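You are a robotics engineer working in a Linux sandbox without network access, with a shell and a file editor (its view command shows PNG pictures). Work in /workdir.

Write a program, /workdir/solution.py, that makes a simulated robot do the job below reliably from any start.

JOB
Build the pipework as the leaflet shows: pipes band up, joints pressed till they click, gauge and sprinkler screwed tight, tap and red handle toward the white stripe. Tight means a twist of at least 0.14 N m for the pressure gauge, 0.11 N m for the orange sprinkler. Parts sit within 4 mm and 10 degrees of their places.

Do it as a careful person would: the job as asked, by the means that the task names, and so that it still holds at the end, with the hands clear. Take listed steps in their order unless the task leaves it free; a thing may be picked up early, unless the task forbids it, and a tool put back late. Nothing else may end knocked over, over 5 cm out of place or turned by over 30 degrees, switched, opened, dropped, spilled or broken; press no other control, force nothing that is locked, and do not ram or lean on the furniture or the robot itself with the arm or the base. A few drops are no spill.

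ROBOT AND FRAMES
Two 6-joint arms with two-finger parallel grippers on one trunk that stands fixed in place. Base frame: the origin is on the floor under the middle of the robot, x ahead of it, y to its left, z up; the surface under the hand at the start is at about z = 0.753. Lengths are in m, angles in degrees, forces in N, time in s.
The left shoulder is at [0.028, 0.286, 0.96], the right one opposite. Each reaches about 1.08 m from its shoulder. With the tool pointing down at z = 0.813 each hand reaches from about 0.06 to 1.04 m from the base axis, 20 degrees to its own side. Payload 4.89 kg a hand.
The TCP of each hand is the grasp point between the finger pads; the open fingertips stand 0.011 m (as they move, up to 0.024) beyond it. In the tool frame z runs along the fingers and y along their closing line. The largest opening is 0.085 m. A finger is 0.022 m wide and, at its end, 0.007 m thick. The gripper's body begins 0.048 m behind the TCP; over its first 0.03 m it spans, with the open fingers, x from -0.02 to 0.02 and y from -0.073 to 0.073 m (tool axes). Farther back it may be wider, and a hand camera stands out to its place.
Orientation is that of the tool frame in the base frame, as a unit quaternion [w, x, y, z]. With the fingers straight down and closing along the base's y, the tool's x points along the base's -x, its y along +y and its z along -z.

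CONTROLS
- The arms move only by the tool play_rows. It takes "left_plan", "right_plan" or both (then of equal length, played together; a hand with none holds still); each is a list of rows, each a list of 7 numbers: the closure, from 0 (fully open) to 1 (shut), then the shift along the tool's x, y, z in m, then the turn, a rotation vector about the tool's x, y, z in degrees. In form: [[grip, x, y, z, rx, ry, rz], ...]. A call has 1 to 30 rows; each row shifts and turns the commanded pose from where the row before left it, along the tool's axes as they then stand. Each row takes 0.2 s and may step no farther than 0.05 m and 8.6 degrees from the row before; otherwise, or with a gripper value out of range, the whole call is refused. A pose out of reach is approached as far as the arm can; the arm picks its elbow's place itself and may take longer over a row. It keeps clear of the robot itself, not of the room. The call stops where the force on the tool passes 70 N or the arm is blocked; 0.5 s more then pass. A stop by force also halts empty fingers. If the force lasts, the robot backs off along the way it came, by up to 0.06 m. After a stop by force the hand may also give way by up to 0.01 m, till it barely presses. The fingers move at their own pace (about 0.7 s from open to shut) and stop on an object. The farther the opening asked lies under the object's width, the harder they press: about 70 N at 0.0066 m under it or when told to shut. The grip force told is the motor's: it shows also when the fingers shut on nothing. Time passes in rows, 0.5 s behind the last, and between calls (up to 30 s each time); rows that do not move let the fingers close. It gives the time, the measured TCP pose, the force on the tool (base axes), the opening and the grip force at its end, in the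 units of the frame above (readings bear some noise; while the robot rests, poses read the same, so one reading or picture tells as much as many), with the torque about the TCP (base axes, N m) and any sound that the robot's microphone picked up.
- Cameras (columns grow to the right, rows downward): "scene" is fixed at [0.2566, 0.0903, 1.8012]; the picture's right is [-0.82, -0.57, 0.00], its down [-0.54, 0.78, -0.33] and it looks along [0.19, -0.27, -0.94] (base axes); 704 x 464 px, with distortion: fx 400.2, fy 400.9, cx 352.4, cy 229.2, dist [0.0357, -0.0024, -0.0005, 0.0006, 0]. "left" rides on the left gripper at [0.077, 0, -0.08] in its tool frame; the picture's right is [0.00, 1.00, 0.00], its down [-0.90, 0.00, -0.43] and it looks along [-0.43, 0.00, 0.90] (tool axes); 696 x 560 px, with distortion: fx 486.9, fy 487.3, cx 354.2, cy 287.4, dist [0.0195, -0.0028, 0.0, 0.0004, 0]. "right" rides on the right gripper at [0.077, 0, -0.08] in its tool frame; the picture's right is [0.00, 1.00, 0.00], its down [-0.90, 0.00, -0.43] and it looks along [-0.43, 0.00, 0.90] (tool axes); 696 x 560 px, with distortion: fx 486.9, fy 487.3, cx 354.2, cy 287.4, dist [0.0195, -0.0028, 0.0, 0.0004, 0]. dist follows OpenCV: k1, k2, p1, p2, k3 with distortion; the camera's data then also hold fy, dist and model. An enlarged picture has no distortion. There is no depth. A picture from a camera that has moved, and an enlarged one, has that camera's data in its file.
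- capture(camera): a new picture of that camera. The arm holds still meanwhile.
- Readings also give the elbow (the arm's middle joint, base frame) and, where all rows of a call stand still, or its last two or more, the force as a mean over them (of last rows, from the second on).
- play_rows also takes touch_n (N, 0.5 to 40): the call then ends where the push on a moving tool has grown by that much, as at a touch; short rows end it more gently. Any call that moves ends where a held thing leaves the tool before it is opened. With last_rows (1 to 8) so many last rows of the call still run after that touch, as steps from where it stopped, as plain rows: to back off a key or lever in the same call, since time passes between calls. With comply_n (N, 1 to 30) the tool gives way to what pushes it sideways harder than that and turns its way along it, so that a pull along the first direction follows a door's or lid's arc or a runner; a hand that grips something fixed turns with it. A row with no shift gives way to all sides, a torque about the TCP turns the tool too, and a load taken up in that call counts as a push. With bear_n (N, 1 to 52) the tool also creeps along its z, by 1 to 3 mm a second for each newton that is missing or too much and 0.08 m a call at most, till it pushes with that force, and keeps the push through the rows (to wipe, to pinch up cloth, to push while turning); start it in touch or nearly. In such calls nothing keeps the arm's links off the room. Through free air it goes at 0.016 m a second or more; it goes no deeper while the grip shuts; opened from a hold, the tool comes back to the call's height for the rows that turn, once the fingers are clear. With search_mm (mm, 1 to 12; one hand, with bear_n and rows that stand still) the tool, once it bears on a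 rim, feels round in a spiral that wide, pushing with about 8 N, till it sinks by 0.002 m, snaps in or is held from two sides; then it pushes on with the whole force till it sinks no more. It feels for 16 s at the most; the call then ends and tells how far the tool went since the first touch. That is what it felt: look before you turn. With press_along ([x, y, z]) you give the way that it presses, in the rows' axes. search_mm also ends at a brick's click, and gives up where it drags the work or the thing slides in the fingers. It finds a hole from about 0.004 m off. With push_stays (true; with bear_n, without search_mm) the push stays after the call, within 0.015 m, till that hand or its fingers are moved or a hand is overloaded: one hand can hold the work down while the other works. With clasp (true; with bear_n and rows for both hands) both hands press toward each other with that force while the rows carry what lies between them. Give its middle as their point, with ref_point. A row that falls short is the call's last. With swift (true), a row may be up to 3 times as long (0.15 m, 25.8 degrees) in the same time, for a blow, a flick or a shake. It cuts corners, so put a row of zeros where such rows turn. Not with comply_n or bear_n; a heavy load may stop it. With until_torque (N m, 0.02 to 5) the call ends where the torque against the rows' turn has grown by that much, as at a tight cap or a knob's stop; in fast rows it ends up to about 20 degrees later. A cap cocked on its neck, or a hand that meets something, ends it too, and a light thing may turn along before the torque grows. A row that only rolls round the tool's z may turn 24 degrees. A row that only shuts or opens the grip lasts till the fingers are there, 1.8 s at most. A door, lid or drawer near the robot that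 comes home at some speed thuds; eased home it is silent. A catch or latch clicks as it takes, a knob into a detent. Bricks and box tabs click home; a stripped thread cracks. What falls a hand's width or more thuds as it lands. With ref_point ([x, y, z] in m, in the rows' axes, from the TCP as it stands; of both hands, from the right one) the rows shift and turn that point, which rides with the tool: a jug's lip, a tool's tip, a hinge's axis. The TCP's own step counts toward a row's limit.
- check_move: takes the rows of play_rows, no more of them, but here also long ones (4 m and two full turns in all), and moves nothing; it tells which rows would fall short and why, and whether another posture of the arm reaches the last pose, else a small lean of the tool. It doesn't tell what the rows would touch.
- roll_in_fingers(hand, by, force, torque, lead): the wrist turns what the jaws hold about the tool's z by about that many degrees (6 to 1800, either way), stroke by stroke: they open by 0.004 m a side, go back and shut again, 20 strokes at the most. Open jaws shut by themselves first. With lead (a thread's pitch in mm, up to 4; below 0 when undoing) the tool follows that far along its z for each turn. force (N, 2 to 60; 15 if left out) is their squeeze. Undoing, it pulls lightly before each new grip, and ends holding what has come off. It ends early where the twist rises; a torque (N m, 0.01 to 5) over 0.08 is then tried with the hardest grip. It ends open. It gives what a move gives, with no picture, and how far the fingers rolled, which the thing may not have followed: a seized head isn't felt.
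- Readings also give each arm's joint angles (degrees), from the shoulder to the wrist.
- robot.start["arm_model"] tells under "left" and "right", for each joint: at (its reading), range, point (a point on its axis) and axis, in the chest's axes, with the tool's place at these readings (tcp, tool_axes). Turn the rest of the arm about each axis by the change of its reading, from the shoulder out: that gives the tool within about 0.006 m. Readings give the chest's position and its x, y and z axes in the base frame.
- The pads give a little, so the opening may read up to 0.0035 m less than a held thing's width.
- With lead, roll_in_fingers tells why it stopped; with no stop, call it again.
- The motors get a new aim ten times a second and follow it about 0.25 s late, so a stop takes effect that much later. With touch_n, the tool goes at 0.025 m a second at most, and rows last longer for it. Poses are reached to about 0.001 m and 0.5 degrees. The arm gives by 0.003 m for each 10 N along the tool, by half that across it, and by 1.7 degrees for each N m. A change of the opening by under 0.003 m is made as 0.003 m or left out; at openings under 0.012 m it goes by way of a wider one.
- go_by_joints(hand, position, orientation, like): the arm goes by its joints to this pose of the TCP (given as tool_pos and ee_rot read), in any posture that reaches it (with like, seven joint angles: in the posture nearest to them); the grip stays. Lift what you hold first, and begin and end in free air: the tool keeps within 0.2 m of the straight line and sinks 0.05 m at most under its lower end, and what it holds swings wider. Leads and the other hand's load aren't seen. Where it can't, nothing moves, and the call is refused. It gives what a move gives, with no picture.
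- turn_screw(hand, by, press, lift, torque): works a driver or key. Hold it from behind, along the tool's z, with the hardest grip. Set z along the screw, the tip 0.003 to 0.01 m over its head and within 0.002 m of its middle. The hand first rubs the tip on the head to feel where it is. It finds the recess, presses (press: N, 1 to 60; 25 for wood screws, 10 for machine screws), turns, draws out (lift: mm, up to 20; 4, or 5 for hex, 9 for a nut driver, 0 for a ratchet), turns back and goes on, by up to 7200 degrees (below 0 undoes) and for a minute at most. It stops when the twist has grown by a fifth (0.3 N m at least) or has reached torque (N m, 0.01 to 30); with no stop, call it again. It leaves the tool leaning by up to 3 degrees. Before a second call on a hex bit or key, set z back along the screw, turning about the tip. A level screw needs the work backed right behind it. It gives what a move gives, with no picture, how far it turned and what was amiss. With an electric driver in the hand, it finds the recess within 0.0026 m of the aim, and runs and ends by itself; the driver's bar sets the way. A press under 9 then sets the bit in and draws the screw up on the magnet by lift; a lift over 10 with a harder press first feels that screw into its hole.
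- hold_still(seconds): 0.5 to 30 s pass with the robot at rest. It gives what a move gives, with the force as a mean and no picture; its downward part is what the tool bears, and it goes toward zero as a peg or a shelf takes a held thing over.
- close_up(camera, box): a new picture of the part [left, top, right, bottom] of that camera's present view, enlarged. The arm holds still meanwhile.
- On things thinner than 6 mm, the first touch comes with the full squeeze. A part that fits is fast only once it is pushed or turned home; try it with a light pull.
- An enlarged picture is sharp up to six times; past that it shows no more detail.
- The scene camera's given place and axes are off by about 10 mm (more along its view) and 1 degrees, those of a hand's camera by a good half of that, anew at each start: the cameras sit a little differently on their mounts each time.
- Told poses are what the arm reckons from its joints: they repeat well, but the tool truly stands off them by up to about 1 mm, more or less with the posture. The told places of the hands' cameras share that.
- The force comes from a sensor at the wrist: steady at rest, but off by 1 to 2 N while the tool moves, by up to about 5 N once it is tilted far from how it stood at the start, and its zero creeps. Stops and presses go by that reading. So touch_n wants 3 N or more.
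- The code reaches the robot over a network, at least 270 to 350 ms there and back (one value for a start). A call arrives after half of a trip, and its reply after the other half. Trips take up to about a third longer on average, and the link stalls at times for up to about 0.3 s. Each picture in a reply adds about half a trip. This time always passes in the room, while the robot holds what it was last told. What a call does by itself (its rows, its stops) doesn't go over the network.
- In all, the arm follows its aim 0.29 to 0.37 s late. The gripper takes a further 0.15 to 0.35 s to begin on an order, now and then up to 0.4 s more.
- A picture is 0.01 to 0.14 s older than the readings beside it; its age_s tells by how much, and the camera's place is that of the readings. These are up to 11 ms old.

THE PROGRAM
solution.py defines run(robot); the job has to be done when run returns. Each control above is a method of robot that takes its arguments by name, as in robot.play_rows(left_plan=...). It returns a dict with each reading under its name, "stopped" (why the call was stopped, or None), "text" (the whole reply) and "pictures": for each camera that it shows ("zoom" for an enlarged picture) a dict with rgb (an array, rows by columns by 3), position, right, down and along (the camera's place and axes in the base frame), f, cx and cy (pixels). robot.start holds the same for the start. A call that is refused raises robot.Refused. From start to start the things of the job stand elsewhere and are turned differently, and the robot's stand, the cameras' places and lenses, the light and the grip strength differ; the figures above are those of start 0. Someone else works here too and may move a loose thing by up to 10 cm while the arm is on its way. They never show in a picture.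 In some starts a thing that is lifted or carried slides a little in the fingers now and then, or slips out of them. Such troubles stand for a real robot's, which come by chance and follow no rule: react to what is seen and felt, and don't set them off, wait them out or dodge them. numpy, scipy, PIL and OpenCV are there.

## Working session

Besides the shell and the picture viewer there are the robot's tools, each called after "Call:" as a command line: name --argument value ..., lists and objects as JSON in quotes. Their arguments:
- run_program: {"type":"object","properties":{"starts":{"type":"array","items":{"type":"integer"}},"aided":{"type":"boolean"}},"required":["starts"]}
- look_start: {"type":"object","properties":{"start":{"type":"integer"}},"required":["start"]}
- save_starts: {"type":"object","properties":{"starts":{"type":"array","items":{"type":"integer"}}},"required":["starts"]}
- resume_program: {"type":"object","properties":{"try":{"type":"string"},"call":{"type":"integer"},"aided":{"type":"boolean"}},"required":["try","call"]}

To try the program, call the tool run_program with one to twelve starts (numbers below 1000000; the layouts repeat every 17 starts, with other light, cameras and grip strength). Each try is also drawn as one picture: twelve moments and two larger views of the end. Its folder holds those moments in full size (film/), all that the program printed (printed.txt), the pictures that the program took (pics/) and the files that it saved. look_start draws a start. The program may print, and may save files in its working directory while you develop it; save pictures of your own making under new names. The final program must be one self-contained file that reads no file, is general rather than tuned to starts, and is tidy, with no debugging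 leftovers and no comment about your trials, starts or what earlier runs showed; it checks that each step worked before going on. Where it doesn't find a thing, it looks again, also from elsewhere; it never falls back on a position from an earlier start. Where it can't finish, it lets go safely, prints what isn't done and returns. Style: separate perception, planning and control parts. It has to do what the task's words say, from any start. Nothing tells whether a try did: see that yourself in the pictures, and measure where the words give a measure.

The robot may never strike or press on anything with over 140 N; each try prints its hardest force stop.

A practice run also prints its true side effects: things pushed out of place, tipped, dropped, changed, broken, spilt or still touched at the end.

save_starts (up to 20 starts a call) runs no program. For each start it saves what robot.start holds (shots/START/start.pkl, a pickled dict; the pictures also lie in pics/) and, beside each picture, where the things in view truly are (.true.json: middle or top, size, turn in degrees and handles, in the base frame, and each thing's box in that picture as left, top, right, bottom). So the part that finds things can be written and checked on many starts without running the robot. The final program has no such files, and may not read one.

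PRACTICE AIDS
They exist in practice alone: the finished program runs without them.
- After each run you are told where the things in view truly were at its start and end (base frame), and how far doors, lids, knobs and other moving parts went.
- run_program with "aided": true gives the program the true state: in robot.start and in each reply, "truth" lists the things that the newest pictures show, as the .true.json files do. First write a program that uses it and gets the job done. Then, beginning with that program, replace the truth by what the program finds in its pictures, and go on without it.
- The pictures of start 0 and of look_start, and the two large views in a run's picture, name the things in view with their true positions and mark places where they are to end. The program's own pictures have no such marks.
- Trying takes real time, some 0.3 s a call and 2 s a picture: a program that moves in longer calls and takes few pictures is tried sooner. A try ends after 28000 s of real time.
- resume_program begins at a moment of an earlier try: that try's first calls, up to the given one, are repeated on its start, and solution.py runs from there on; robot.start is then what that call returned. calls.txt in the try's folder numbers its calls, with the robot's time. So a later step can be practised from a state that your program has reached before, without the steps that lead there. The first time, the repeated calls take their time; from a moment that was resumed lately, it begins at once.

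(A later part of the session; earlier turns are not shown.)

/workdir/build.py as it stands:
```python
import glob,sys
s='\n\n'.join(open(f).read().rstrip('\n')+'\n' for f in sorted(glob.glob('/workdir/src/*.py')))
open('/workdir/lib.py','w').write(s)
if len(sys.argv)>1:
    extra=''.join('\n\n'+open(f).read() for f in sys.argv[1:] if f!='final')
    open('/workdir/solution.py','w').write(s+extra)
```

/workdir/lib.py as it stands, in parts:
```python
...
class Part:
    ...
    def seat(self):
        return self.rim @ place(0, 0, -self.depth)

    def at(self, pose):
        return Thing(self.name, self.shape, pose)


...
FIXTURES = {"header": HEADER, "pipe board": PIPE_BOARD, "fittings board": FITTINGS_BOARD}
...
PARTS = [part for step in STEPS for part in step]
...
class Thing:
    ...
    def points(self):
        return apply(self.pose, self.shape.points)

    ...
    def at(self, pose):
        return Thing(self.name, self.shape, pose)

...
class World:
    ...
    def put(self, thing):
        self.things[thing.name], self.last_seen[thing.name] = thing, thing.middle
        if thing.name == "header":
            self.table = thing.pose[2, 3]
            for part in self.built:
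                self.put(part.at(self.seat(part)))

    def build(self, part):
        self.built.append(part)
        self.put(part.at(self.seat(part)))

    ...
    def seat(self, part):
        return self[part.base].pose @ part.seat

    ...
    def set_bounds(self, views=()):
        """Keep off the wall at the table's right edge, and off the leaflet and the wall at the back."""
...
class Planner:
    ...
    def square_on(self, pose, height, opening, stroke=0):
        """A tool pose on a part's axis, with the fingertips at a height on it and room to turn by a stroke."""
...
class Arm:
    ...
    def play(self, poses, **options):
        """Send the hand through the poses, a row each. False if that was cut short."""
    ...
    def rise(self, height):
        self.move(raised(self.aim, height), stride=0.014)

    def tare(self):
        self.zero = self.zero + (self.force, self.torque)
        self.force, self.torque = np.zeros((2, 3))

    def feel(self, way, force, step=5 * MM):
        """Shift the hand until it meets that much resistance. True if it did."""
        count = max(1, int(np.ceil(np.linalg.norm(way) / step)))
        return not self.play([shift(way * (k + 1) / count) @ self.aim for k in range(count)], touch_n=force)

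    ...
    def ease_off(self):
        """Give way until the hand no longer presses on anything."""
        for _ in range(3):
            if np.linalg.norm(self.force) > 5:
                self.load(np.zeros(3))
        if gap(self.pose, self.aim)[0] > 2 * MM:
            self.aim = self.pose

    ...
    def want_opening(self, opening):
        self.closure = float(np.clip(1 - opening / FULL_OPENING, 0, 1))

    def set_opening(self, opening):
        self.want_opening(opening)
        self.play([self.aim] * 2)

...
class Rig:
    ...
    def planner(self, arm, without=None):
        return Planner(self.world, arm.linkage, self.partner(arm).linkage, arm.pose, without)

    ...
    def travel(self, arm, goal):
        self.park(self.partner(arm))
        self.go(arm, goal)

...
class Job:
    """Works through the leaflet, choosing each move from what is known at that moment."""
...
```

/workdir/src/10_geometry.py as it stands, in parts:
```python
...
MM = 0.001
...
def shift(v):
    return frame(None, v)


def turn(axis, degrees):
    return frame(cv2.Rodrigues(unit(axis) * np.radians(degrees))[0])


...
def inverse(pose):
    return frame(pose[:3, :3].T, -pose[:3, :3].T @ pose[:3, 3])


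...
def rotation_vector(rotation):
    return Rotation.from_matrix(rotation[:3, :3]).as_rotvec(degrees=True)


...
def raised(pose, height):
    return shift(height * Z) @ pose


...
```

Call:
run_program --starts '[255,256,257,258,259,260,261,262,263,264,265,266]'

```text
start 255: the program ran to its end; ended at 952 s after 355 calls; force stops 0; side effects: none; picture: runs/026_start255/film.png
truly, at the start (base frame, m): pipe header middle [0.599, -0.173, 0.784], turned -141.0 degrees; red-banded pipe middle [0.549, 0.084, 0.804], turned -84.0 degrees; white stop valve middle [0.646, -0.379, 0.797], turned -91.0 degrees; yellow-banded pipe middle [0.535, 0.223, 0.794], turned -84.0 degrees; elbow tap middle [0.613, -0.513, 0.817], turned -92.0 degrees; blue-banded pipe middle [0.648, 0.094, 0.799], turned -84.0 degrees; threaded socket middle [0.437, -0.37, 0.768], turned 97.0 degrees; pressure gauge middle [0.576, -0.377, 0.784], turned -91.0 degrees; green-banded pipe middle [0.634, 0.233, 0.819], turned -84.0 degrees; white reducer middle [0.444, -0.488, 0.772], turned 108.0 degrees; thin riser pipe middle [0.641, 0.164, 0.801], turned -84.0 degrees; orange sprinkler middle [0.506, -0.54, 0.782], turned 158.0 degrees; black-banded pipe middle [0.542, 0.153, 0.811], turned -84.0 degrees; pipe end cap middle [0.501, -0.375, 0.777], turned -91.0 degrees; fittings board middle [0.579, -0.447, 0.778], turned -91.0 degrees; pipe board middle [0.592, 0.159, 0.766], turned -84.0 degrees
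truly, at the end (base frame, m): pipe header middle [0.599, -0.173, 0.784], turned -141.0 degrees; red-banded pipe middle [0.686, -0.103, 0.838], turned -96.0 degrees; white stop valve middle [0.68, -0.095, 0.891], turned -141.0 degrees; yellow-banded pipe middle [0.686, -0.103, 0.934], turned -112.0 degrees; elbow tap middle [0.655, -0.065, 0.98], turned -141.0 degrees; blue-banded pipe middle [0.628, -0.15, 0.833], turned -96.0 degrees; threaded socket middle [0.628, -0.15, 0.869], turned -50.0 degrees; pressure gauge middle [0.628, -0.15, 0.896], turned -59.0 degrees; green-banded pipe middle [0.57, -0.197, 0.853], turned -126.0 degrees; white reducer middle [0.57, -0.197, 0.912], turned 63.0 degrees; thin riser pipe middle [0.57, -0.197, 0.953], turned -111.0 degrees; orange sprinkler middle [0.57, -0.197, 0.998], turned -153.0 degrees; black-banded pipe middle [0.511, -0.244, 0.845], turned -111.0 degrees; pipe end cap middle [0.511, -0.244, 0.888], turned -81.0 degrees
The pipework is built.

start 256: the program ran to its end; ended at 1132 s after 426 calls; force stops 0; side effects: none; picture: runs/026_start256/film.png
truly, at the start (base frame, m): pipe header middle [0.665, 0.102, 0.778], turned -87.0 degrees; red-banded pipe middle [0.491, 0.332, 0.798], turned -91.0 degrees; white stop valve middle [0.792, -0.094, 0.791], turned -75.0 degrees; yellow-banded pipe middle [0.493, 0.472, 0.788], turned -91.0 degrees; elbow tap middle [0.798, -0.232, 0.811], turned -75.0 degrees; blue-banded pipe middle [0.591, 0.33, 0.793], turned -91.0 degrees; threaded socket middle [0.763, -0.185, 0.773], turned 180.0 degrees; pressure gauge middle [0.724, -0.112, 0.778], turned -75.0 degrees; green-banded pipe middle [0.593, 0.47, 0.813], turned -91.0 degrees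; white reducer middle [0.716, -0.277, 0.771], turned 25.0 degrees; thin riser pipe middle [0.592, 0.4, 0.795], turned -91.0 degrees; orange sprinkler middle [0.616, -0.264, 0.762], turned -83.0 degrees; black-banded pipe middle [0.492, 0.402, 0.805], turned -91.0 degrees; pipe end cap middle [0.652, -0.131, 0.771], turned -75.0 degrees; pipe board middle [0.542, 0.401, 0.76], turned -91.0 degrees; fittings board middle [0.747, -0.179, 0.772], turned -75.0 degrees
truly, at the end (base frame, m): pipe header middle [0.665, 0.102, 0.778], turned -87.0 degrees; red-banded pipe middle [0.659, 0.214, 0.832], turned -103.0 degrees; white stop valve middle [0.65, 0.214, 0.885], turned -87.0 degrees; yellow-banded pipe middle [0.659, 0.214, 0.928], turned -118.0 degrees; elbow tap middle [0.61, 0.212, 0.974], turned -87.0 degrees; blue-banded pipe middle [0.663, 0.139, 0.827], turned -103.0 degrees; threaded socket middle [0.663, 0.139, 0.863], turned 47.0 degrees; pressure gauge middle [0.663, 0.139, 0.89], turned 57.0 degrees; green-banded pipe middle [0.666, 0.064, 0.847], turned -132.0 degrees; white reducer middle [0.666, 0.064, 0.906], turned 29.0 degrees; thin riser pipe middle [0.666, 0.064, 0.947], turned -115.0 degrees; orange sprinkler middle [0.666, 0.064, 0.992], turned 119.0 degrees; black-banded pipe middle [0.67, -0.011, 0.839], turned -132.0 degrees; pipe end cap middle [0.67, -0.011, 0.882], turned -72.0 degrees
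Trying afresh: the valve has shifted in the fingers.
The pipework is built.

start 257: the program ran to its end; ended at 915 s after 325 calls; force stops 0; side effects: none; picture: runs/026_start257/film.png
truly, at the start (base frame, m): pipe header middle [0.482, 0.054, 0.787], turned 78.0 degrees; red-banded pipe middle [0.455, 0.28, 0.807], turned -65.0 degrees; white stop valve middle [0.611, -0.171, 0.8], turned -82.0 degrees; yellow-banded pipe middle [0.394, 0.407, 0.797], turned -65.0 degrees; elbow tap middle [0.6, -0.308, 0.821], turned -82.0 degrees; blue-banded pipe middle [0.545, 0.323, 0.802], turned -65.0 degrees; threaded socket middle [0.63, -0.239, 0.786], turned -82.0 degrees; pressure gauge middle [0.541, -0.18, 0.787], turned -82.0 degrees; green-banded pipe middle [0.485, 0.45, 0.822], turned -65.0 degrees; white reducer middle [0.496, -0.244, 0.78], turned 165.0 degrees; thin riser pipe middle [0.515, 0.386, 0.804], turned -65.0 degrees; orange sprinkler middle [0.501, -0.349, 0.785], turned 157.0 degrees; black-banded pipe middle [0.424, 0.343, 0.814], turned -65.0 degrees; pipe end cap middle [0.467, -0.19, 0.78], turned -82.0 degrees; fittings board middle [0.555, -0.249, 0.781], turned -82.0 degrees; pipe board middle [0.47, 0.365, 0.769], turned -65.0 degrees
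truly, at the end (base frame, m): pipe header middle [0.481, 0.053, 0.787], turned 77.0 degrees; red-banded pipe middle [0.456, -0.057, 0.841], turned -103.0 degrees; white stop valve middle [0.465, -0.059, 0.894], turned 77.0 degrees; yellow-banded pipe middle [0.455, -0.057, 0.937], turned -118.0 degrees; elbow tap middle [0.503, -0.068, 0.984], turned 77.0 degrees; blue-banded pipe middle [0.472, 0.016, 0.836], turned -103.0 degrees; threaded socket middle [0.472, 0.016, 0.872], turned -65.0 degrees; pressure gauge middle [0.472, 0.016, 0.899], turned -52.0 degrees; green-banded pipe middle [0.489, 0.089, 0.856], turned -103.0 degrees; white reducer middle [0.489, 0.089, 0.915], turned 93.0 degrees; thin riser pipe middle [0.489, 0.089, 0.957], turned -103.0 degrees; orange sprinkler middle [0.489, 0.089, 1.001], turned -16.0 degrees; black-banded pipe middle [0.505, 0.162, 0.848], turned -88.0 degrees; pipe end cap middle [0.505, 0.162, 0.891], turned -57.0 degrees
The pipework is built.

start 258: the simulator could not run this start; take another

start 259: the program ran to its end; ended at 1002 s after 384 calls; force stops 0; side effects: none; picture: runs/026_start259/film.png
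truly, at the start (base frame, m): pipe header middle [0.621, -0.084, 0.786], turned 50.0 degrees; red-banded pipe middle [0.57, 0.151, 0.805], turned -90.0 degrees; white stop valve middle [0.708, -0.322, 0.798], turned -95.0 degrees; yellow-banded pipe middle [0.57, 0.291, 0.795], turned -90.0 degrees; elbow tap middle [0.667, -0.454, 0.819], turned -95.0 degrees; blue-banded pipe middle [0.67, 0.151, 0.8], turned -90.0 degrees; threaded socket middle [0.54, -0.47, 0.781], turned -151.0 degrees; pressure gauge middle [0.638, -0.316, 0.786], turned -95.0 degrees; green-banded pipe middle [0.67, 0.291, 0.82], turned -90.0 degrees; white reducer middle [0.479, -0.408, 0.768], turned -101.0 degrees; thin riser pipe middle [0.67, 0.221, 0.803], turned -90.0 degrees; orange sprinkler middle [0.503, -0.33, 0.772], turned -108.0 degrees; black-banded pipe middle [0.57, 0.221, 0.813], turned -90.0 degrees; pipe end cap middle [0.563, -0.31, 0.778], turned -95.0 degrees; pipe board middle [0.62, 0.221, 0.768], turned -90.0 degrees; fittings board middle [0.637, -0.386, 0.779], turned -95.0 degrees
truly, at the end (base frame, m): pipe header middle [0.62, -0.084, 0.786], turned 50.0 degrees; red-banded pipe middle [0.548, -0.17, 0.839], turned -115.0 degrees; white stop valve middle [0.555, -0.176, 0.893], turned 50.0 degrees; yellow-banded pipe middle [0.548, -0.17, 0.936], turned -130.0 degrees; elbow tap middle [0.585, -0.201, 0.982], turned 50.0 degrees; blue-banded pipe middle [0.596, -0.112, 0.834], turned -115.0 degrees; threaded socket middle [0.596, -0.112, 0.871], turned -169.0 degrees; pressure gauge middle [0.596, -0.112, 0.897], turned -94.0 degrees; green-banded pipe middle [0.645, -0.055, 0.854], turned -116.0 degrees; white reducer middle [0.645, -0.055, 0.914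], turned 123.0 degrees; thin riser pipe middle [0.645, -0.055, 0.955], turned -115.0 degrees; orange sprinkler middle [0.645, -0.055, 1.0], turned -73.0 degrees; black-banded pipe middle [0.693, 0.002, 0.847], turned -100.0 degrees; pipe end cap middle [0.693, 0.002, 0.89], turned -70.0 degrees
truly, parts that move: brown mailer left front ear turns from 90 (shut) to 0 (open) degrees: -0 at the start, -0 to -0 on the way, -0 at the end
The pipework is built.

start 260: the program ran to its end; ended at 1001 s after 398 calls; force stops 0; side effects: none; picture: runs/026_start260/film.png
truly, at the start (base frame, m): pipe header middle [0.598, 0.061, 0.79], turned 95.0 degrees; red-banded pipe middle [0.618, 0.3, 0.809], turned -71.0 degrees; white stop valve middle [0.759, -0.157, 0.802], turned -89.0 degrees; yellow-banded pipe middle [0.573, 0.432, 0.799], turned -71.0 degrees; elbow tap middle [0.732, -0.293, 0.823], turned -89.0 degrees; blue-banded pipe middle [0.713, 0.332, 0.804], turned -71.0 degrees; threaded socket middle [0.779, -0.235, 0.784], turned 79.0 degrees; pressure gauge middle [0.689, -0.159, 0.789], turned -89.0 degrees; green-banded pipe middle [0.668, 0.464, 0.824], turned -71.0 degrees; white reducer middle [0.588, -0.225, 0.783], turned -176.0 degrees; thin riser pipe middle [0.691, 0.398, 0.807], turned -71.0 degrees; orange sprinkler middle [0.635, -0.268, 0.787], turned -76.0 degrees; black-banded pipe middle [0.596, 0.366, 0.817], turned -71.0 degrees; pipe end cap middle [0.614, -0.16, 0.782], turned -89.0 degrees; pipe board middle [0.643, 0.382, 0.772], turned -71.0 degrees; fittings board middle [0.695, -0.228, 0.783], turned -89.0 degrees
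truly, at the end (base frame, m): pipe header middle [0.598, 0.061, 0.79], turned 95.0 degrees; red-banded pipe middle [0.609, -0.051, 0.843], turned -100.0 degrees; white stop valve middle [0.618, -0.05, 0.896], turned 95.0 degrees; yellow-banded pipe middle [0.608, -0.051, 0.939], turned -115.0 degrees; elbow tap middle [0.657, -0.047, 0.986], turned 95.0 degrees; blue-banded pipe middle [0.602, 0.024, 0.838], turned -100.0 degrees; threaded socket middle [0.602, 0.024, 0.874], turned -160.0 degrees; pressure gauge middle [0.602, 0.024, 0.901], turned -60.0 degrees; green-banded pipe middle [0.595, 0.098, 0.858], turned -99.0 degrees; white reducer middle [0.595, 0.098, 0.917], turned 66.0 degrees; thin riser pipe middle [0.595, 0.098, 0.959], turned -100.0 degrees; orange sprinkler middle [0.595, 0.098, 1.003], turned -55.0 degrees; black-banded pipe middle [0.588, 0.173, 0.851], turned -85.0 degrees; pipe end cap middle [0.588, 0.173, 0.893], turned -69.0 degrees
The pipework is built.

start 261: the program ran to its end; ended at 931 s after 361 calls; force stops 0; side effects: none; picture: runs/026_start261/film.png
truly, at the start (base frame, m): pipe header middle [0.699, -0.097, 0.786], turned -33.0 degrees; red-banded pipe middle [0.609, 0.164, 0.805], turned -83.0 degrees; white stop valve middle [0.767, -0.317, 0.798], turned -87.0 degrees; yellow-banded pipe middle [0.593, 0.303, 0.795], turned -83.0 degrees; elbow tap middle [0.744, -0.454, 0.819], turned -87.0 degrees; blue-banded pipe middle [0.708, 0.176, 0.8], turned -83.0 degrees; threaded socket middle [0.78, -0.387, 0.784], turned -87.0 degrees; pressure gauge middle [0.697, -0.321, 0.786], turned -87.0 degrees; green-banded pipe middle [0.693, 0.315, 0.82], turned -83.0 degrees; white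 reducer middle [0.645, -0.496, 0.779], turned 127.0 degrees; thin riser pipe middle [0.7, 0.245, 0.803], turned -83.0 degrees; orange sprinkler middle [0.569, -0.433, 0.772], turned -171.0 degrees; black-banded pipe middle [0.601, 0.234, 0.813], turned -83.0 degrees; pipe end cap middle [0.622, -0.324, 0.778], turned -87.0 degrees; pipe board middle [0.651, 0.24, 0.768], turned -83.0 degrees; fittings board middle [0.705, -0.39, 0.779], turned -87.0 degrees
truly, at the end (base frame, m): pipe header middle [0.699, -0.097, 0.786], turned -33.0 degrees; red-banded pipe middle [0.605, -0.035, 0.84], turned -94.0 degrees; white stop valve middle [0.6, -0.043, 0.893], turned -33.0 degrees; yellow-banded pipe middle [0.605, -0.035, 0.936], turned -120.0 degrees; elbow tap middle [0.578, -0.076, 0.982], turned -33.0 degrees; blue-banded pipe middle [0.668, -0.076, 0.835], turned -108.0 degrees; threaded socket middle [0.668, -0.076, 0.871], turned -48.0 degrees; pressure gauge middle [0.668, -0.076, 0.897], turned -66.0 degrees; green-banded pipe middle [0.73, -0.118, 0.855], turned -108.0 degrees; white reducer middle [0.73, -0.118, 0.914], turned 58.0 degrees; thin riser pipe middle [0.73, -0.118, 0.955], turned -109.0 degrees; orange sprinkler middle [0.73, -0.118, 1.0], turned -143.0 degrees; black-banded pipe middle [0.793, -0.159, 0.847], turned -94.0 degrees; pipe end cap middle [0.793, -0.159, 0.89], turned -79.0 degrees
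The pipework is built.

start 262: the program ran to its end; ended at 1015 s after 376 calls; force stops 0; side effects: none; picture: runs/026_start262/film.png
truly, at the start (base frame, m): pipe header middle [0.667, -0.063, 0.778], turned 142.0 degrees; red-banded pipe middle [0.591, 0.186, 0.798], turned -75.0 degrees; white stop valve middle [0.782, -0.251, 0.791], turned -83.0 degrees; yellow-banded pipe middle [0.554, 0.321, 0.788], turned -75.0 degrees; elbow tap middle [0.769, -0.388, 0.812], turned -83.0 degrees; blue-banded pipe middle [0.688, 0.213, 0.793], turned -75.0 degrees; threaded socket middle [0.8, -0.319, 0.777], turned -83.0 degrees; pressure gauge middle [0.712, -0.259, 0.778], turned -83.0 degrees; green-banded pipe middle [0.651, 0.348, 0.813], turned -75.0 degrees; white reducer middle [0.584, -0.401, 0.761], turned -9.0 degrees; thin riser pipe middle [0.669, 0.28, 0.795], turned -75.0 degrees; orange sprinkler middle [0.583, -0.304, 0.769], turned 20.0 degrees; black-banded pipe middle [0.573, 0.254, 0.805], turned -75.0 degrees; pipe end cap middle [0.638, -0.268, 0.771], turned -83.0 degrees; pipe board middle [0.621, 0.267, 0.76], turned -75.0 degrees; fittings board middle [0.726, -0.328, 0.772], turned -83.0 degrees
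truly, at the end (base frame, m): pipe header middle [0.662, -0.063, 0.778], turned 144.0 degrees; red-banded pipe middle [0.753, -0.128, 0.832], turned -96.0 degrees; white stop valve middle [0.759, -0.12, 0.885], turned 144.0 degrees; yellow-banded pipe middle [0.755, -0.128, 0.928], turned 6.0 degrees; elbow tap middle [0.784, -0.088, 0.974], turned 144.0 degrees; blue-banded pipe middle [0.692, -0.084, 0.827], turned -96.0 degrees; threaded socket middle [0.692, -0.084, 0.863], turned -44.0 degrees; pressure gauge middle [0.692, -0.084, 0.89], turned -74.0 degrees; green-banded pipe middle [0.631, -0.041, 0.847], turned -111.0 degrees; white reducer middle [0.631, -0.041, 0.906], turned -159.0 degrees; thin riser pipe middle [0.631, -0.041, 0.948], turned -96.0 degrees; orange sprinkler middle [0.631, -0.041, 0.992], turned 52.0 degrees; black-banded pipe middle [0.571, 0.003, 0.839], turned -96.0 degrees; pipe end cap middle [0.571, 0.003, 0.882], turned -51.0 degrees
The pipework is built.

start 263: the program ran to its end; ended at 1001 s after 388 calls; force stops 0; side effects: none; picture: runs/026_start263/film.png
truly, at the start (base frame, m): pipe header middle [0.678, -0.198, 0.774], turned -46.0 degrees; red-banded pipe middle [0.62, 0.065, 0.793], turned -119.0 degrees; white stop valve middle [0.722, -0.429, 0.786], turned -104.0 degrees; yellow-banded pipe middle [0.687, 0.188, 0.783], turned -119.0 degrees; elbow tap middle [0.66, -0.552, 0.807], turned -104.0 degrees; blue-banded pipe middle [0.708, 0.018, 0.788], turned -119.0 degrees; threaded socket middle [0.721, -0.487, 0.769], turned 97.0 degrees; pressure gauge middle [0.653, -0.411, 0.774], turned -104.0 degrees; green-banded pipe middle [0.775, 0.141, 0.808], turned -119.0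 degrees; white reducer middle [0.658, -0.489, 0.767], turned -123.0 degrees; thin riser pipe middle [0.741, 0.079, 0.791], turned -119.0 degrees; orange sprinkler middle [0.557, -0.496, 0.771], turned -125.0 degrees; black-banded pipe middle [0.653, 0.127, 0.801], turned -119.0 degrees; pipe end cap middle [0.581, -0.393, 0.766], turned -104.0 degrees; pipe board middle [0.697, 0.103, 0.756], turned -119.0 degrees; fittings board middle [0.641, -0.481, 0.767], turned -104.0 degrees
truly, at the end (base frame, m): pipe header middle [0.678, -0.198, 0.774], turned -46.0 degrees; white stop valve middle [0.593, -0.123, 0.881], turned -46.0 degrees; elbow tap middle [0.565, -0.15, 0.97], turned -46.0 degrees; pressure gauge middle [0.652, -0.17, 0.885], turned -55.0 degrees; green-banded pipe middle [0.704, -0.225, 0.843], turned 148.0 degrees; white reducer middle [0.704, -0.225, 0.902], turned 43.0 degrees; thin riser pipe middle [0.704, -0.225, 0.943], turned -136.0 degrees; orange sprinkler middle [0.704, -0.225, 0.988], turned 48.0 degrees; black-banded pipe middle [0.756, -0.279, 0.835], turned -151.0 degrees; pipe end cap middle [0.756, -0.279, 0.878], turned -91.0 degrees
The pipework is built.

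start 264: the program ran to its end; ended at 1063 s after 398 calls; force stops 0; side effects: none; picture: runs/026_start264/film.png
truly, at the start (base frame, m): pipe header middle [0.571, 0.139, 0.778], turned -61.0 degrees; red-banded pipe middle [0.452, 0.392, 0.798], turned -75.0 degrees; white stop valve middle [0.701, -0.063, 0.791], turned -78.0 degrees; yellow-banded pipe middle [0.416, 0.527, 0.788], turned -75.0 degrees; elbow tap middle [0.702, -0.201, 0.811], turned -78.0 degrees; blue-banded pipe middle [0.549, 0.417, 0.793], turned -75.0 degrees; threaded socket middle [0.708, -0.128, 0.773], turned -29.0 degrees; pressure gauge middle [0.633, -0.078, 0.778], turned -78.0 degrees; green-banded pipe middle [0.513, 0.553, 0.813], turned -75.0 degrees; white reducer middle [0.597, -0.16, 0.771], turned 45.0 degrees; thin riser pipe middle [0.531, 0.485, 0.795], turned -75.0 degrees; orange sprinkler middle [0.555, -0.246, 0.776], turned 101.0 degrees; black-banded pipe middle [0.434, 0.459, 0.805], turned -75.0 degrees; pipe end cap middle [0.559, -0.094, 0.771], turned -78.0 degrees; pipe board middle [0.483, 0.472, 0.76], turned -75.0 degrees; fittings board middle [0.653, -0.145, 0.771], turned -78.0 degrees
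truly, at the end (base frame, m): pipe header middle [0.57, 0.137, 0.778], turned -62.0 degrees; red-banded pipe middle [0.517, 0.236, 0.832], turned -92.0 degrees; white stop valve middle [0.509, 0.232, 0.885], turned -62.0 degrees; yellow-banded pipe middle [0.517, 0.236, 0.928], turned -121.0 degrees; elbow tap middle [0.474, 0.213, 0.974], turned -62.0 degrees; blue-banded pipe middle [0.553, 0.17, 0.827], turned -107.0 degrees; threaded socket middle [0.553, 0.17, 0.863], turned 59.0 degrees; pressure gauge middle [0.553, 0.17, 0.889], turned -68.0 degrees; green-banded pipe middle [0.588, 0.104, 0.847], turned -122.0 degrees; white reducer middle [0.588, 0.104, 0.906], turned 72.0 degrees; thin riser pipe middle [0.588, 0.104, 0.947], turned -122.0 degrees; orange sprinkler middle [0.588, 0.104, 0.992], turned -93.0 degrees; black-banded pipe middle [0.623, 0.038, 0.839], turned -150.0 degrees; pipe end cap middle [0.623, 0.038, 0.882], turned -62.0 degrees
The pipework is built.

start 265: the program ran to its end; ended at 1102 s after 414 calls; force stops 0; side effects: none; picture: runs/026_start265/film.png
truly, at the start (base frame, m): pipe header middle [0.583, 0.145, 0.776], turned 176.0 degrees; red-banded pipe middle [0.432, 0.321, 0.795], turned -78.0 degrees; white stop valve middle [0.664, -0.066, 0.788], turned -78.0 degrees; yellow-banded pipe middle [0.403, 0.458, 0.785], turned -78.0 degrees; elbow tap middle [0.663, -0.204, 0.809], turned -78.0 degrees; blue-banded pipe middle [0.53, 0.342, 0.79], turned -78.0 degrees; threaded socket middle [0.676, -0.12, 0.77], turned -173.0 degrees; pressure gauge middle [0.596, -0.08, 0.775], turned -78.0 degrees; green-banded pipe middle [0.501, 0.479, 0.81], turned -78.0 degrees; white reducer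 middle [0.618, -0.265, 0.766], turned -1.0 degrees; thin riser pipe middle [0.516, 0.41, 0.793], turned -78.0 degrees; orange sprinkler middle [0.461, -0.214, 0.759], turned 87.0 degrees; black-banded pipe middle [0.418, 0.39, 0.803], turned -78.0 degrees; pipe end cap middle [0.522, -0.095, 0.768], turned -78.0 degrees; pipe board middle [0.467, 0.4, 0.758], turned -78.0 degrees; fittings board middle [0.615, -0.148, 0.769], turned -78.0 degrees
truly, at the end (base frame, m): pipe header middle [0.583, 0.144, 0.776], turned 175.0 degrees; red-banded pipe middle [0.695, 0.135, 0.829], turned -95.0 degrees; white stop valve middle [0.696, 0.145, 0.882], turned 175.0 degrees; yellow-banded pipe middle [0.695, 0.135, 0.925], turned -124.0 degrees; elbow tap middle [0.699, 0.184, 0.972], turned 175.0 degrees; blue-banded pipe middle [0.621, 0.141, 0.824], turned -81.0 degrees; threaded socket middle [0.621, 0.141, 0.86], turned 70.0 degrees; pressure gauge middle [0.621, 0.141, 0.887], turned -59.0 degrees; green-banded pipe middle [0.546, 0.147, 0.844], turned -124.0 degrees; white reducer middle [0.546, 0.147, 0.903], turned 85.0 degrees; thin riser pipe middle [0.546, 0.147, 0.945], turned -110.0 degrees; orange sprinkler middle [0.546, 0.147, 0.99], turned 101.0 degrees; black-banded pipe middle [0.471, 0.154, 0.837], turned -98.0 degrees; pipe end cap middle [0.471, 0.154, 0.879], turned -49.0 degrees
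Trying afresh: it is not clear how the tap sits in the fingers.
The pipework is built.

start 266: the program ran to its end; ended at 1043 s after 398 calls; force stops 0; side effects: none; picture: runs/026_start266/film.png
truly, at the start (base frame, m): pipe header middle [0.625, 0.101, 0.785], turned 153.0 degrees; red-banded pipe middle [0.511, 0.309, 0.804], turned -71.0 degrees; white stop valve middle [0.716, -0.114, 0.797], turned -78.0 degrees; yellow-banded pipe middle [0.465, 0.441, 0.794], turned -71.0 degrees; elbow tap middle [0.714, -0.252, 0.818], turned -78.0 degrees; blue-banded pipe middle [0.605, 0.342, 0.799], turned -71.0 degrees; threaded socket middle [0.53, -0.217, 0.773], turned 118.0 degrees; pressure gauge middle [0.647, -0.128, 0.785], turned -78.0 degrees; green-banded pipe middle [0.559, 0.474, 0.819], turned -71.0 degrees; white reducer middle [0.588, -0.211, 0.778], turned -144.0 degrees; thin riser pipe middle [0.582, 0.408, 0.802], turned -71.0 degrees; orange sprinkler middle [0.528, -0.292, 0.768], turned -82.0 degrees; black-banded pipe middle [0.488, 0.375, 0.812], turned -71.0 degrees; pipe end cap middle [0.573, -0.144, 0.777], turned -78.0 degrees; pipe board middle [0.535, 0.391, 0.767], turned -71.0 degrees; fittings board middle [0.666, -0.196, 0.778], turned -78.0 degrees
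truly, at the end (base frame, m): pipe header middle [0.625, 0.101, 0.785], turned 153.0 degrees; red-banded pipe middle [0.725, 0.049, 0.838], turned -87.0 degrees; white stop valve middle [0.73, 0.058, 0.891], turned 153.0 degrees; yellow-banded pipe middle [0.725, 0.049, 0.935], turned -116.0 degrees; elbow tap middle [0.748, 0.093, 0.981], turned 153.0 degrees; blue-banded pipe middle [0.659, 0.083, 0.833], turned -103.0 degrees; threaded socket middle [0.659, 0.083, 0.87], turned 66.0 degrees; pressure gauge middle [0.659, 0.083, 0.896], turned -111.0 degrees; green-banded pipe middle [0.592, 0.118, 0.853], turned -102.0 degrees; white reducer middle [0.592, 0.118, 0.913], turned 78.0 degrees; thin riser pipe middle [0.592, 0.118, 0.954], turned -102.0 degrees; orange sprinkler middle [0.592, 0.118, 0.999], turned -131.0 degrees; black-banded pipe middle [0.525, 0.152, 0.846], turned -102.0 degrees; pipe end cap middle [0.525, 0.152, 0.889], turned -57.0 degrees
The pipework is built.
```

View /workdir/runs/026_start265/film.png

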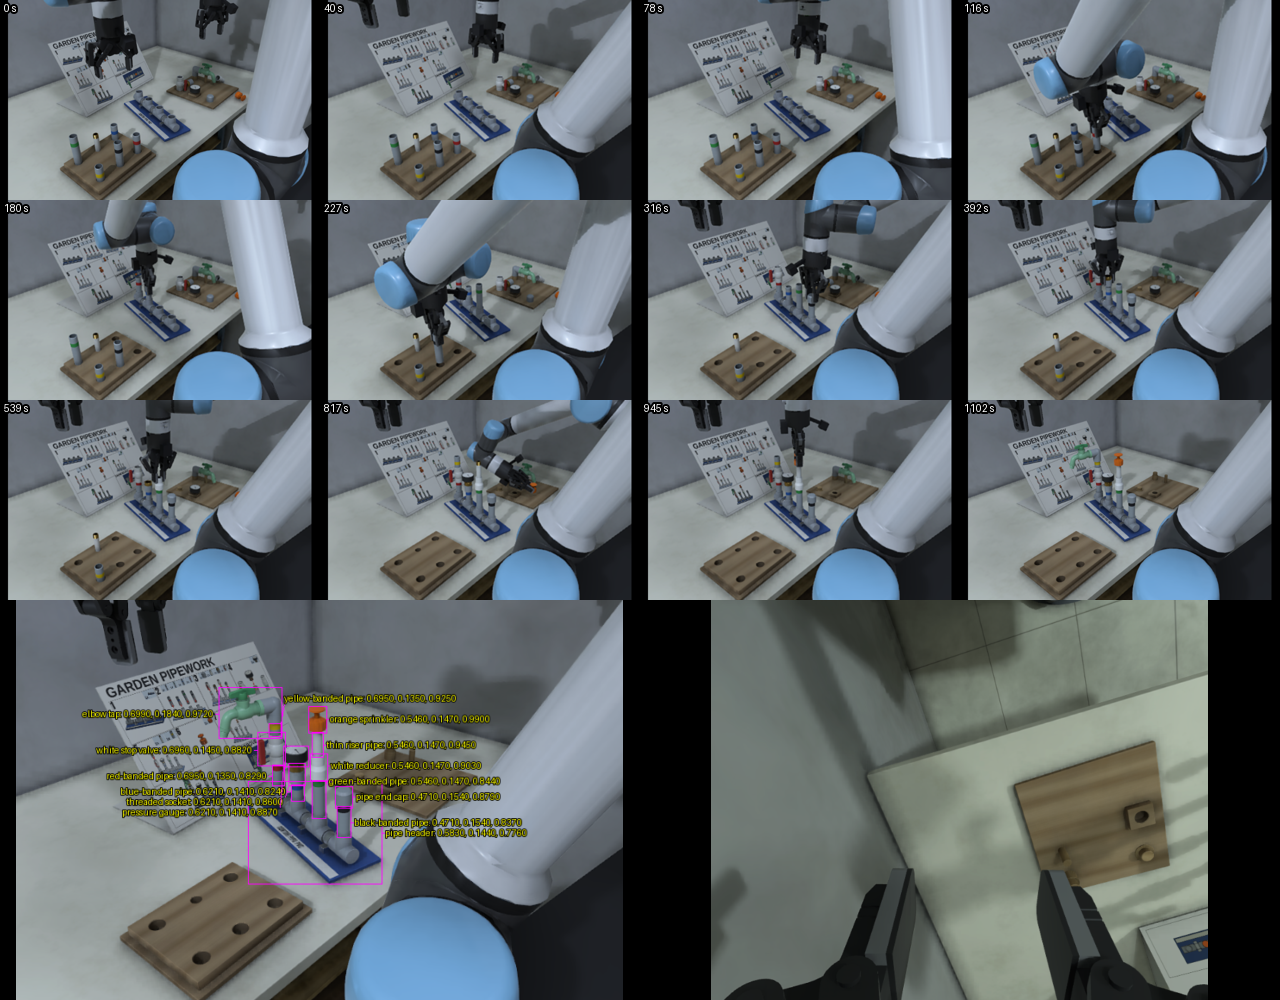

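```bash
cd /workdir; tail -22 runs/026_start265/calls.txt | cut -c1-200; cat src/20_parts.py | sed -n 60,137p
```

```text
393 1044.0 s capture
394 1054.2 s play_rows
395 1054.5 s capture
396 1056.1 s play_rows
397 1060.0 s play_rows
398 1062.0 s play_rows
399 1063.8 s play_rows
400 1070.2 s play_rows
401 1070.5 s capture
402 1072.5 s play_rows
403 1074.5 s play_rows
404 1079.4 s play_rows
405 1081.1 s play_rows
406 1082.9 s play_rows
407 1084.6 s play_rows
408 1086.3 s play_rows
409 1088.1 s play_rows
410 1089.9 s play_rows
411 1092.5 s play_rows
412 1095.0 s play_rows
413 1095.3 s capture
414 1101.3 s play_rows
                     (12.2, 62, "bevel"), (11, 60, "bore")]),
              rod(7.5, (0, -14, 31), (0, -27, 31), "white"),
              Box((-4.5, 4.5), (-36.2, -26.5), (6.2, 55.2), "red"))
TAP = Shape(Lathe([*mouth("grey"), *dome(14.5, 33), (0, 18, "bore"), (11, 18)]),
            Lathe([(0, -8, "grey"), (12, -4), (14.6, 0), (14.6, 25.8, "mint"), (14.6, 33.6), (11.5, 33.6),
                   (11.5, 45.3), (14.2, 50.3), (14.2, 70.2), (10.5, 76.5), (8.8, 76.5), *dome(8.8, 84)],
                  (0, 0, 33), -Y),
            Lathe([(0, 33, "mint"), (11.3, 33), (11.3, 52), (12.8, 54), (12.8, 57), (8.5, 57, "green"),
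                   (8, 68), (0, 71)], (0, -60.5, 0)),
            Box((-3.8, 3.8), (-85, -36), (63.3, 72.1), "green"),
            Lathe([(0, -8.8, "mint"), (4.4, -7.6), (7.6, -4.4), (8.8, 0), *dome(8.8, 12.2)],
                  (0, -84, 33), (0, -11, -5)),
            Lathe([(0, 0, "mint"), (7, 0), (8, 10), (9.8, 10), (9.8, 15), (8.8, 16), *dome(8.8, 28)],
                  (0, -105.5, -4.6), (0, 0.31, 1)), step=3 * MM)


def place(x, y, z):
    return shift(np.array([x, y, z]) * MM)


@dataclass(frozen=True, eq=False)
class Part:
    name: str
    shape: Shape
    board: str  # the board that it is stocked on
    holders: list  # where it may stand on that board
    base: str  # what it goes on
    rim: np.ndarray  # where its foot meets that base, in the base's frame
    tip_height: float  # where the fingertips end when it is taken from above
    waists: list  # where it may be taken when it lies
    depth: float = 18  # how far it goes past the rim
    twist: float = 0  # the twist that makes it tight, in N m, if it is screwed on
    lean: float = 0  # how it tips about its x when it stands on level ground
    droop: float = 0  # how far its top dips when it lies on level ground

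    @property
    def seat(self):
        return self.rim @ place(0, 0, -self.depth)

    def at(self, pose):
        return Thing(self.name, self.shape, pose)


def on_axis(*heights):
    return [(0, 0, height) for height in heights]


def pipe(band, length, base, rim):
    return Part(f"{band} pipe", pipe_shape(length, band), "pipe board", PIPE_HOLES, base, rim,
                length - 30, on_axis(length - 28, length - 12, 18))


def outlet(number):
    return place(OUTLETS[number], 0, OUTLET_HEIGHT + 0.6)


FIXTURES = {"header": HEADER, "pipe board": PIPE_BOARD, "fittings board": FITTINGS_BOARD}
DECKS = {"header": 9.8 * MM, "pipe board": 26.8 * MM, "fittings board": 10.8 * MM}
PIPE_HOLES = [place(x, y, 11.3) for x in (-70, 0, 70) for y in (-50, 50)]

# The leaflet's steps. In the header's frame the stripe, the handle and the spout are all toward -y.
STEPS = [
    [pipe("red", 80, "header", outlet(0)), pipe("blue", 70, "header", outlet(1)),
     pipe("green", 110, "header", outlet(2)), pipe("black", 95, "header", outlet(3))],
    [Part("valve", VALVE, "fittings board", [place(-70, 75, 13)], "red pipe", place(0, 0, 80), 45, on_axis(31)),
     Part("socket", SOCKET, "fittings board", [], "blue pipe", place(0, 0, 70), 8, on_axis(18)),
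     Part("reducer", REDUCER, "fittings board", [], "green pipe", place(0, 0, 110), 27, on_axis(14.5), droop=7),
     Part("cap", CAP, "fittings board", [place(-70, -80, 11.3)], "black pipe", place(0, 0, 95), 4, on_axis(14))],
    [Part("gauge", GAUGE, "fittings board", [place(-70, -5, 12)], "socket", place(0, 0, 38), 18, on_axis(27),
          depth=12.4, twist=0.14)],
    [pipe("yellow", 60, "valve", place(0, 0, 62)),
     Part("riser", RISER, "pipe board", PIPE_HOLES, "reducer", place(0, 0, 44), 45, on_axis(47, 60, 18))],
    [Part("sprinkler", SPRINKLER, "fittings board", [], "riser", place(0, 0, 75), 3, on_axis(14.5),
          depth=11, twist=0.11, droop=2)],
    [Part("tap", TAP, "fittings board", [place(65, 85.3, 31.6)], "yellow pipe", place(0, 0, 60), 8,
          [(0, -60.5, 66)], lean=-3.4)],
]
PARTS = [part for step in STEPS for part in step]
```

```bash
cd /workdir && cp solution.py final_026.py && ./tw 025 | cut -c1-220; sed -n 1,60p base.py | cut -c1-200
```

```text
236 T 0 0 11 14 12 17 19 20 24 24 -1 -3
236 T 3 2 13 17 14 19 18 17 17 19 32 2 2
238 T 4 4 17 21 20 22 24 25 27 30 6 3
238 T 7 5 21 20 23 22 22 24 21 26 43 6 3
240 T -1 -2 12 14 16 18 18 20 21 24 1 -1
240 T -1 -1 15 17 17 -1 -1
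245 T 0 0 12 14 15 19 18 22 22 25 -1 -1
245 T 0 0 11 13 14 15 17 18 20 0 0
246 T 0 -1 11 13 15 17 19 21 23 25 -1 -2
246 T -1 -2 8 1 12 11 13 13 6 14 17 17 -1 -1
247 T 2 2 12 15 16 19 21 22 25 27 3 1
247 T 2 2 17 18 19 21 1 1
248 T -3 -3 10 11 12 13 16 17 19 21 -2 -5
248 T -5 -5 11 12 13 14 -4 -6
250 T 1 1 20 22 24 24 1 -1
250 T 0 2 16 18 18 1 -1
251 T -1 0 14 18 18 21 23 1 -1
251 T 0 -2 14 13 15 17 18 20 0 -2
253 T 1 1 20 20 21 23 26 2 0
253 T -1 1 16 18 1 -1
import numpy as np, time, pickle, os, cv2
from scipy.spatial.transform import Rotation as Rot, Slerp
def q2R(q): return Rot.from_quat([q[1],q[2],q[3],q[0]]).as_matrix()
def R2q(R):
    q=Rot.from_matrix(R).as_quat(); return [float(q[3]),float(q[0]),float(q[1]),float(q[2])]
DOWN=np.diag([-1.,1,-1])
def Rz(a): return Rot.from_euler('z',a,degrees=True).as_matrix()
def Ry(a): return Rot.from_euler('y',a,degrees=True).as_matrix()
def Rx(a): return Rot.from_euler('x',a,degrees=True).as_matrix()
def down(yaw,tilt=0): return Rz(yaw)@DOWN@Ry(tilt)
class Arm:
    def __init__(s,robot,side):
        s.robot=robot;s.side=side;s.take(robot.start);s.grip=0.0 if s.w>0.08 else (1.0 if s.ff>30 else 1-s.w/0.085)
    def take(s,r):
        s.r=r
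        if s.side+'_tool_pos' in r:
            s.p=np.array(r[s.side+'_tool_pos']);s.R=q2R(r[s.side+'_ee_rot']);s.w=r[s.side+'_width'];s.f=np.array(r[s.side+'_force']);s.ff=r[s.side+'_finger_force']
        return r
    def rows(s,p,R=None,step=0.04,turn=8):
        R=s.R if R is None else R;p=np.array(p,float)
        rv=Rot.from_matrix(s.R.T@R).as_rotvec(degrees=True)
        n=int(max(1,np.ceil(np.linalg.norm(p-s.p)/step),np.ceil(np.linalg.norm(rv)/turn)))
        out=[];Rc=s.R
        for i in range(n):
            out.append([s.grip,*map(float,Rc.T@(p-s.p)/n),*map(float,rv/n)]);Rc=Rc@Rot.from_rotvec(rv/n,degrees=True).as_matrix()
        return out
    def play(s,rows,**k): return s.take(s.robot.play_rows(**{s.side+'_plan':rows},**k))
    def move(s,p,R=None,step=0.04,turn=8,**k):
        rows=s.rows(p,R,step,turn)
        for i in range(0,len(rows),30):
            r=s.play(rows[i:i+30],**k)
            if r['stopped']: print('STOP',r['stopped']);break
        return r
    def setw(s,w,n=1):
        s.grip=float(np.clip(1-w/0.085,0,1)); return s.play([[s.grip,0,0,0,0,0,0]]*n)
    def still(s,n,**k): return s.play([[s.grip,0,0,0,0,0,0]]*n,**k)
    def say(s,tag=''):
        r=s.r; other='right' if s.side=='left' else 'left'
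        print(tag,'|',' ; '.join(l.replace(s.side+'_','') for l in r['text'].split('\n') if not l.startswith((other+'_','chest',s.side+'_elbow'))))
    def cam_to(s,c,yaw,tilt,**k):
        R=down(yaw,tilt); return s.move(np.array(c)-R@np.array([0.077,0,-0.08]),R,**k)
    def look(s,target,dist,yaw,tilt):
        R=down(yaw,tilt); return s.cam_to(np.array(target)-dist*R@np.array([-.43,0,.903]),yaw,tilt)
def truth(r):
    T=r['truth']
    if isinstance(T,dict) and 'things' in T: T=T['things']
    if isinstance(T,dict): T=[t for v in T.values() for t in (v['things'] if isinstance(v,dict) else v)]
    return {t['name']:t for t in T}
LOG=[]
def shot(robot,arm,tag,target=None,rad=None):
    r=robot.capture(camera=arm.side) if target is None else None
    if target is not None:
        c=arm.p+arm.R@np.array([0.077,0,-0.08]);M=arm.R@np.array([[0,1,0],[-.903,0,-.43],[-.43,0,.903]]).T
        pic=robot.start['pictures'].get(arm.side) or dict(f=487,cx=350,cy=285,rgb=np.zeros((560,696)))
        q=M.T@(np.array(target)-c);u=pic['cx']+pic['f']*q[0]/q[2];v=pic['cy']+pic['f']*q[1]/q[2];h=pic['f']*rad/q[2]
        H,W=pic['rgb'].shape[:2]
        box=[int(max(0,u-h*W/H)),int(max(0,v-h)),int(min(W,u+h*W/H)),int(min(H,v+h))]
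        if box[2]-box[0]<20 or box[3]-box[1]<20: return
        r=robot.close_up(camera=arm.side,box=box)
    p=list(r['pictures'].values())[0]
```

```bash
cd /workdir && cat > retwist.py <<'E'
def run(robot):
    job=Job(robot);w,rig=job.world,job.rig
    for n,c,a in (('header',[.599,-.173,.785],-141),('fittings board',[.579,-.447,.778],-91),('pipe board',[.592,.159,.766],-84)):
        t=Thing(n,FIXTURES[n],turn(Z,a));P=shift(np.array(c)-t.middle)@t.pose
        if n!='header': P[2,3]=w.table
        w.put(t.at(P))
    w.set_bounds()
    for p in PARTS: w.build(p)
    arm=rig.right
    for p in [p for p in PARTS if p.twist]:
        opening=2*np.hypot(*p.shape.points[:,:2].T).max()+10*MM
        pose=rig.planner(arm,p.name).square_on(w.seat(p),p.tip_height*MM,opening,26)
        if pose is None: print('no room',p.name);continue
        arm.want_opening(opening);rig.travel(arm,raised(pose,.05));arm.tare();arm.feel(-.05*Z,6)
        arm.play([arm.aim]*4);arm.tare();arm.set_opening(0);arm.ease_off();start=arm.pose;o=[]
        for k in range(14):
            arm.play([arm.aim@turn(Z,a) for a in (.3,.6,.6,.6)]);o.append(f'{rotation_vector(inverse(start)@arm.pose)[2]:.1f}:{-arm.torque@arm.pose[:3,2]:.2f}')
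        print(p.name,np.round(arm.force),' '.join(o));arm.set_opening(opening);print(' free',round(-arm.torque@arm.pose[:3,2],2));arm.rise(.06)
E
python3 build.py retwist.py
```

```text
(no output)
```

Call:
resume_program --try "026_start255" --call 355

```text
start 255: the program ran to its end; ended at 994 s after 21 calls; force stops 0; side effects: none; picture: runs/027_start255/film.png
truly, at the start (base frame, m): pipe header middle [0.599, -0.173, 0.784], turned -141.0 degrees; red-banded pipe middle [0.549, 0.084, 0.804], turned -84.0 degrees; white stop valve middle [0.646, -0.379, 0.797], turned -91.0 degrees; yellow-banded pipe middle [0.535, 0.223, 0.794], turned -84.0 degrees; elbow tap middle [0.613, -0.513, 0.817], turned -92.0 degrees; blue-banded pipe middle [0.648, 0.094, 0.799], turned -84.0 degrees; threaded socket middle [0.437, -0.37, 0.768], turned 97.0 degrees; pressure gauge middle [0.576, -0.377, 0.784], turned -91.0 degrees; green-banded pipe middle [0.634, 0.233, 0.819], turned -84.0 degrees; white reducer middle [0.444, -0.488, 0.772], turned 108.0 degrees; thin riser pipe middle [0.641, 0.164, 0.801], turned -84.0 degrees; orange sprinkler middle [0.506, -0.54, 0.782], turned 158.0 degrees; black-banded pipe middle [0.542, 0.153, 0.811], turned -84.0 degrees; pipe end cap middle [0.501, -0.375, 0.777], turned -91.0 degrees; fittings board middle [0.579, -0.447, 0.778], turned -91.0 degrees; pipe board middle [0.592, 0.159, 0.766], turned -84.0 degrees
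truly, at the end (base frame, m): pipe header middle [0.599, -0.173, 0.784], turned -141.0 degrees; red-banded pipe middle [0.686, -0.103, 0.838], turned -96.0 degrees; white stop valve middle [0.68, -0.095, 0.891], turned -141.0 degrees; yellow-banded pipe middle [0.686, -0.102, 0.934], turned -112.0 degrees; elbow tap middle [0.655, -0.065, 0.98], turned -141.0 degrees; blue-banded pipe middle [0.628, -0.15, 0.833], turned -96.0 degrees; threaded socket middle [0.628, -0.15, 0.869], turned -50.0 degrees; pressure gauge middle [0.628, -0.15, 0.896], turned -59.0 degrees; green-banded pipe middle [0.57, -0.197, 0.853], turned -126.0 degrees; white reducer middle [0.57, -0.197, 0.912], turned 63.0 degrees; thin riser pipe middle [0.57, -0.197, 0.953], turned -111.0 degrees; orange sprinkler middle [0.57, -0.197, 0.998], turned -161.0 degrees; black-banded pipe middle [0.511, -0.244, 0.845], turned -111.0 degrees; pipe end cap middle [0.511, -0.244, 0.888], turned -81.0 degrees; fittings board middle [0.579, -0.447, 0.778], turned -91.0 degrees; pipework leaflet middle [0.931, -0.305, 0.885], turned -84.0 degrees
no room gauge
sprinkler [-1. -2. -0.] 0.3:0.11 0.7:0.17 1.6:0.17 1.8:0.18 2.6:0.18 3.3:0.19 3.7:0.19 4.6:0.19 4.8:0.19 5.5:0.20 6.3:0.19 7.0:0.20 7.2:0.20 8.0:0.20
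 free -0.0
```

```bash
cd /workdir && sed -i 's/for p in \[p for p in PARTS if p.twist\]:/for p in [p for p in PARTS if p.twist][:1]:/; s/for p in PARTS: w.build(p)/for p in PARTS[:9]: w.build(p)/' retwist.py && python3 build.py retwist.py && grep -n "roll_in" -A22 runs/026_start255/calls.txt | head -26 | awk '{printf "%s %s; ", $1, $4}'
```

```text
253:253 roll_in_fingers; 254-254 play_rows; 255-255 play_rows; 256-256 play_rows; 257-257 play_rows; 258-258 play_rows; 259-259 play_rows; 260-260 play_rows; 261-261 play_rows; 262-262 play_rows; 263-263 play_rows; 264-264 capture; 265-265 play_rows; 266-266 play_rows; 267-267 capture; 268-268 play_rows; 269-269 play_rows; 270-270 play_rows; 271-271 play_rows; 272-272 play_rows; 273-273 play_rows; 274-274 capture; 275-275 play_rows; -- ; 329:329 roll_in_fingers; 330-330 play_rows; 
```

Call:
resume_program --try "026_start255" --call 263

```text
start 255: the program ran to its end; ended at 713 s after 20 calls; force stops 0; side effects: none; picture: runs/028_start255/film.png
truly, at the start (base frame, m): pipe header middle [0.599, -0.173, 0.784], turned -141.0 degrees; red-banded pipe middle [0.549, 0.084, 0.804], turned -84.0 degrees; white stop valve middle [0.646, -0.379, 0.797], turned -91.0 degrees; yellow-banded pipe middle [0.535, 0.223, 0.794], turned -84.0 degrees; elbow tap middle [0.613, -0.513, 0.817], turned -92.0 degrees; blue-banded pipe middle [0.648, 0.094, 0.799], turned -84.0 degrees; threaded socket middle [0.437, -0.37, 0.768], turned 97.0 degrees; pressure gauge middle [0.576, -0.377, 0.784], turned -91.0 degrees; green-banded pipe middle [0.634, 0.233, 0.819], turned -84.0 degrees; white reducer middle [0.444, -0.488, 0.772], turned 108.0 degrees; thin riser pipe middle [0.641, 0.164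, 0.801], turned -84.0 degrees; orange sprinkler middle [0.506, -0.54, 0.782], turned 158.0 degrees; black-banded pipe middle [0.542, 0.153, 0.811], turned -84.0 degrees; pipe end cap middle [0.501, -0.375, 0.777], turned -91.0 degrees; fittings board middle [0.579, -0.447, 0.778], turned -91.0 degrees; pipe board middle [0.592, 0.159, 0.766], turned -84.0 degrees
truly, at the end (base frame, m): pipe header middle [0.599, -0.173, 0.784], turned -141.0 degrees; red-banded pipe middle [0.686, -0.103, 0.838], turned -96.0 degrees; white stop valve middle [0.68, -0.095, 0.891], turned -141.0 degrees; yellow-banded pipe middle [0.535, 0.223, 0.794], turned -84.0 degrees; blue-banded pipe middle [0.628, -0.15, 0.833], turned -96.0 degrees; threaded socket middle [0.628, -0.15, 0.869], turned -51.0 degrees; pressure gauge middle [0.628, -0.15, 0.895], turned -66.0 degrees; green-banded pipe middle [0.57, -0.197, 0.853], turned -126.0 degrees; white reducer middle [0.57, -0.197, 0.912], turned 63.0 degrees; thin riser pipe middle [0.641, 0.164, 0.801], turned -84.0 degrees; black-banded pipe middle [0.511, -0.244, 0.845], turned -111.0 degrees; pipe end cap middle [0.511, -0.244, 0.888], turned -81.0 degrees; pipework leaflet middle [0.931, -0.305, 0.885], turned -84.0 degrees; fittings board middle [0.579, -0.447, 0.778], turned -91.0 degrees; pipe board middle [0.592, 0.159, 0.766], turned -84.0 degrees
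gauge [ 0. -0.  0.] 0.2:0.12 0.9:0.23 1.4:0.23 2.0:0.23 2.6:0.25 3.3:0.24 3.8:0.23 4.4:0.26 4.9:0.24 5.5:0.22 6.1:0.25 6.7:0.25 7.3:0.25 7.5:0.48
 free -0.02
```

```bash
cd /workdir && python3 build.py final && cmp solution.py final_026.py && echo same
```

```text
same
```

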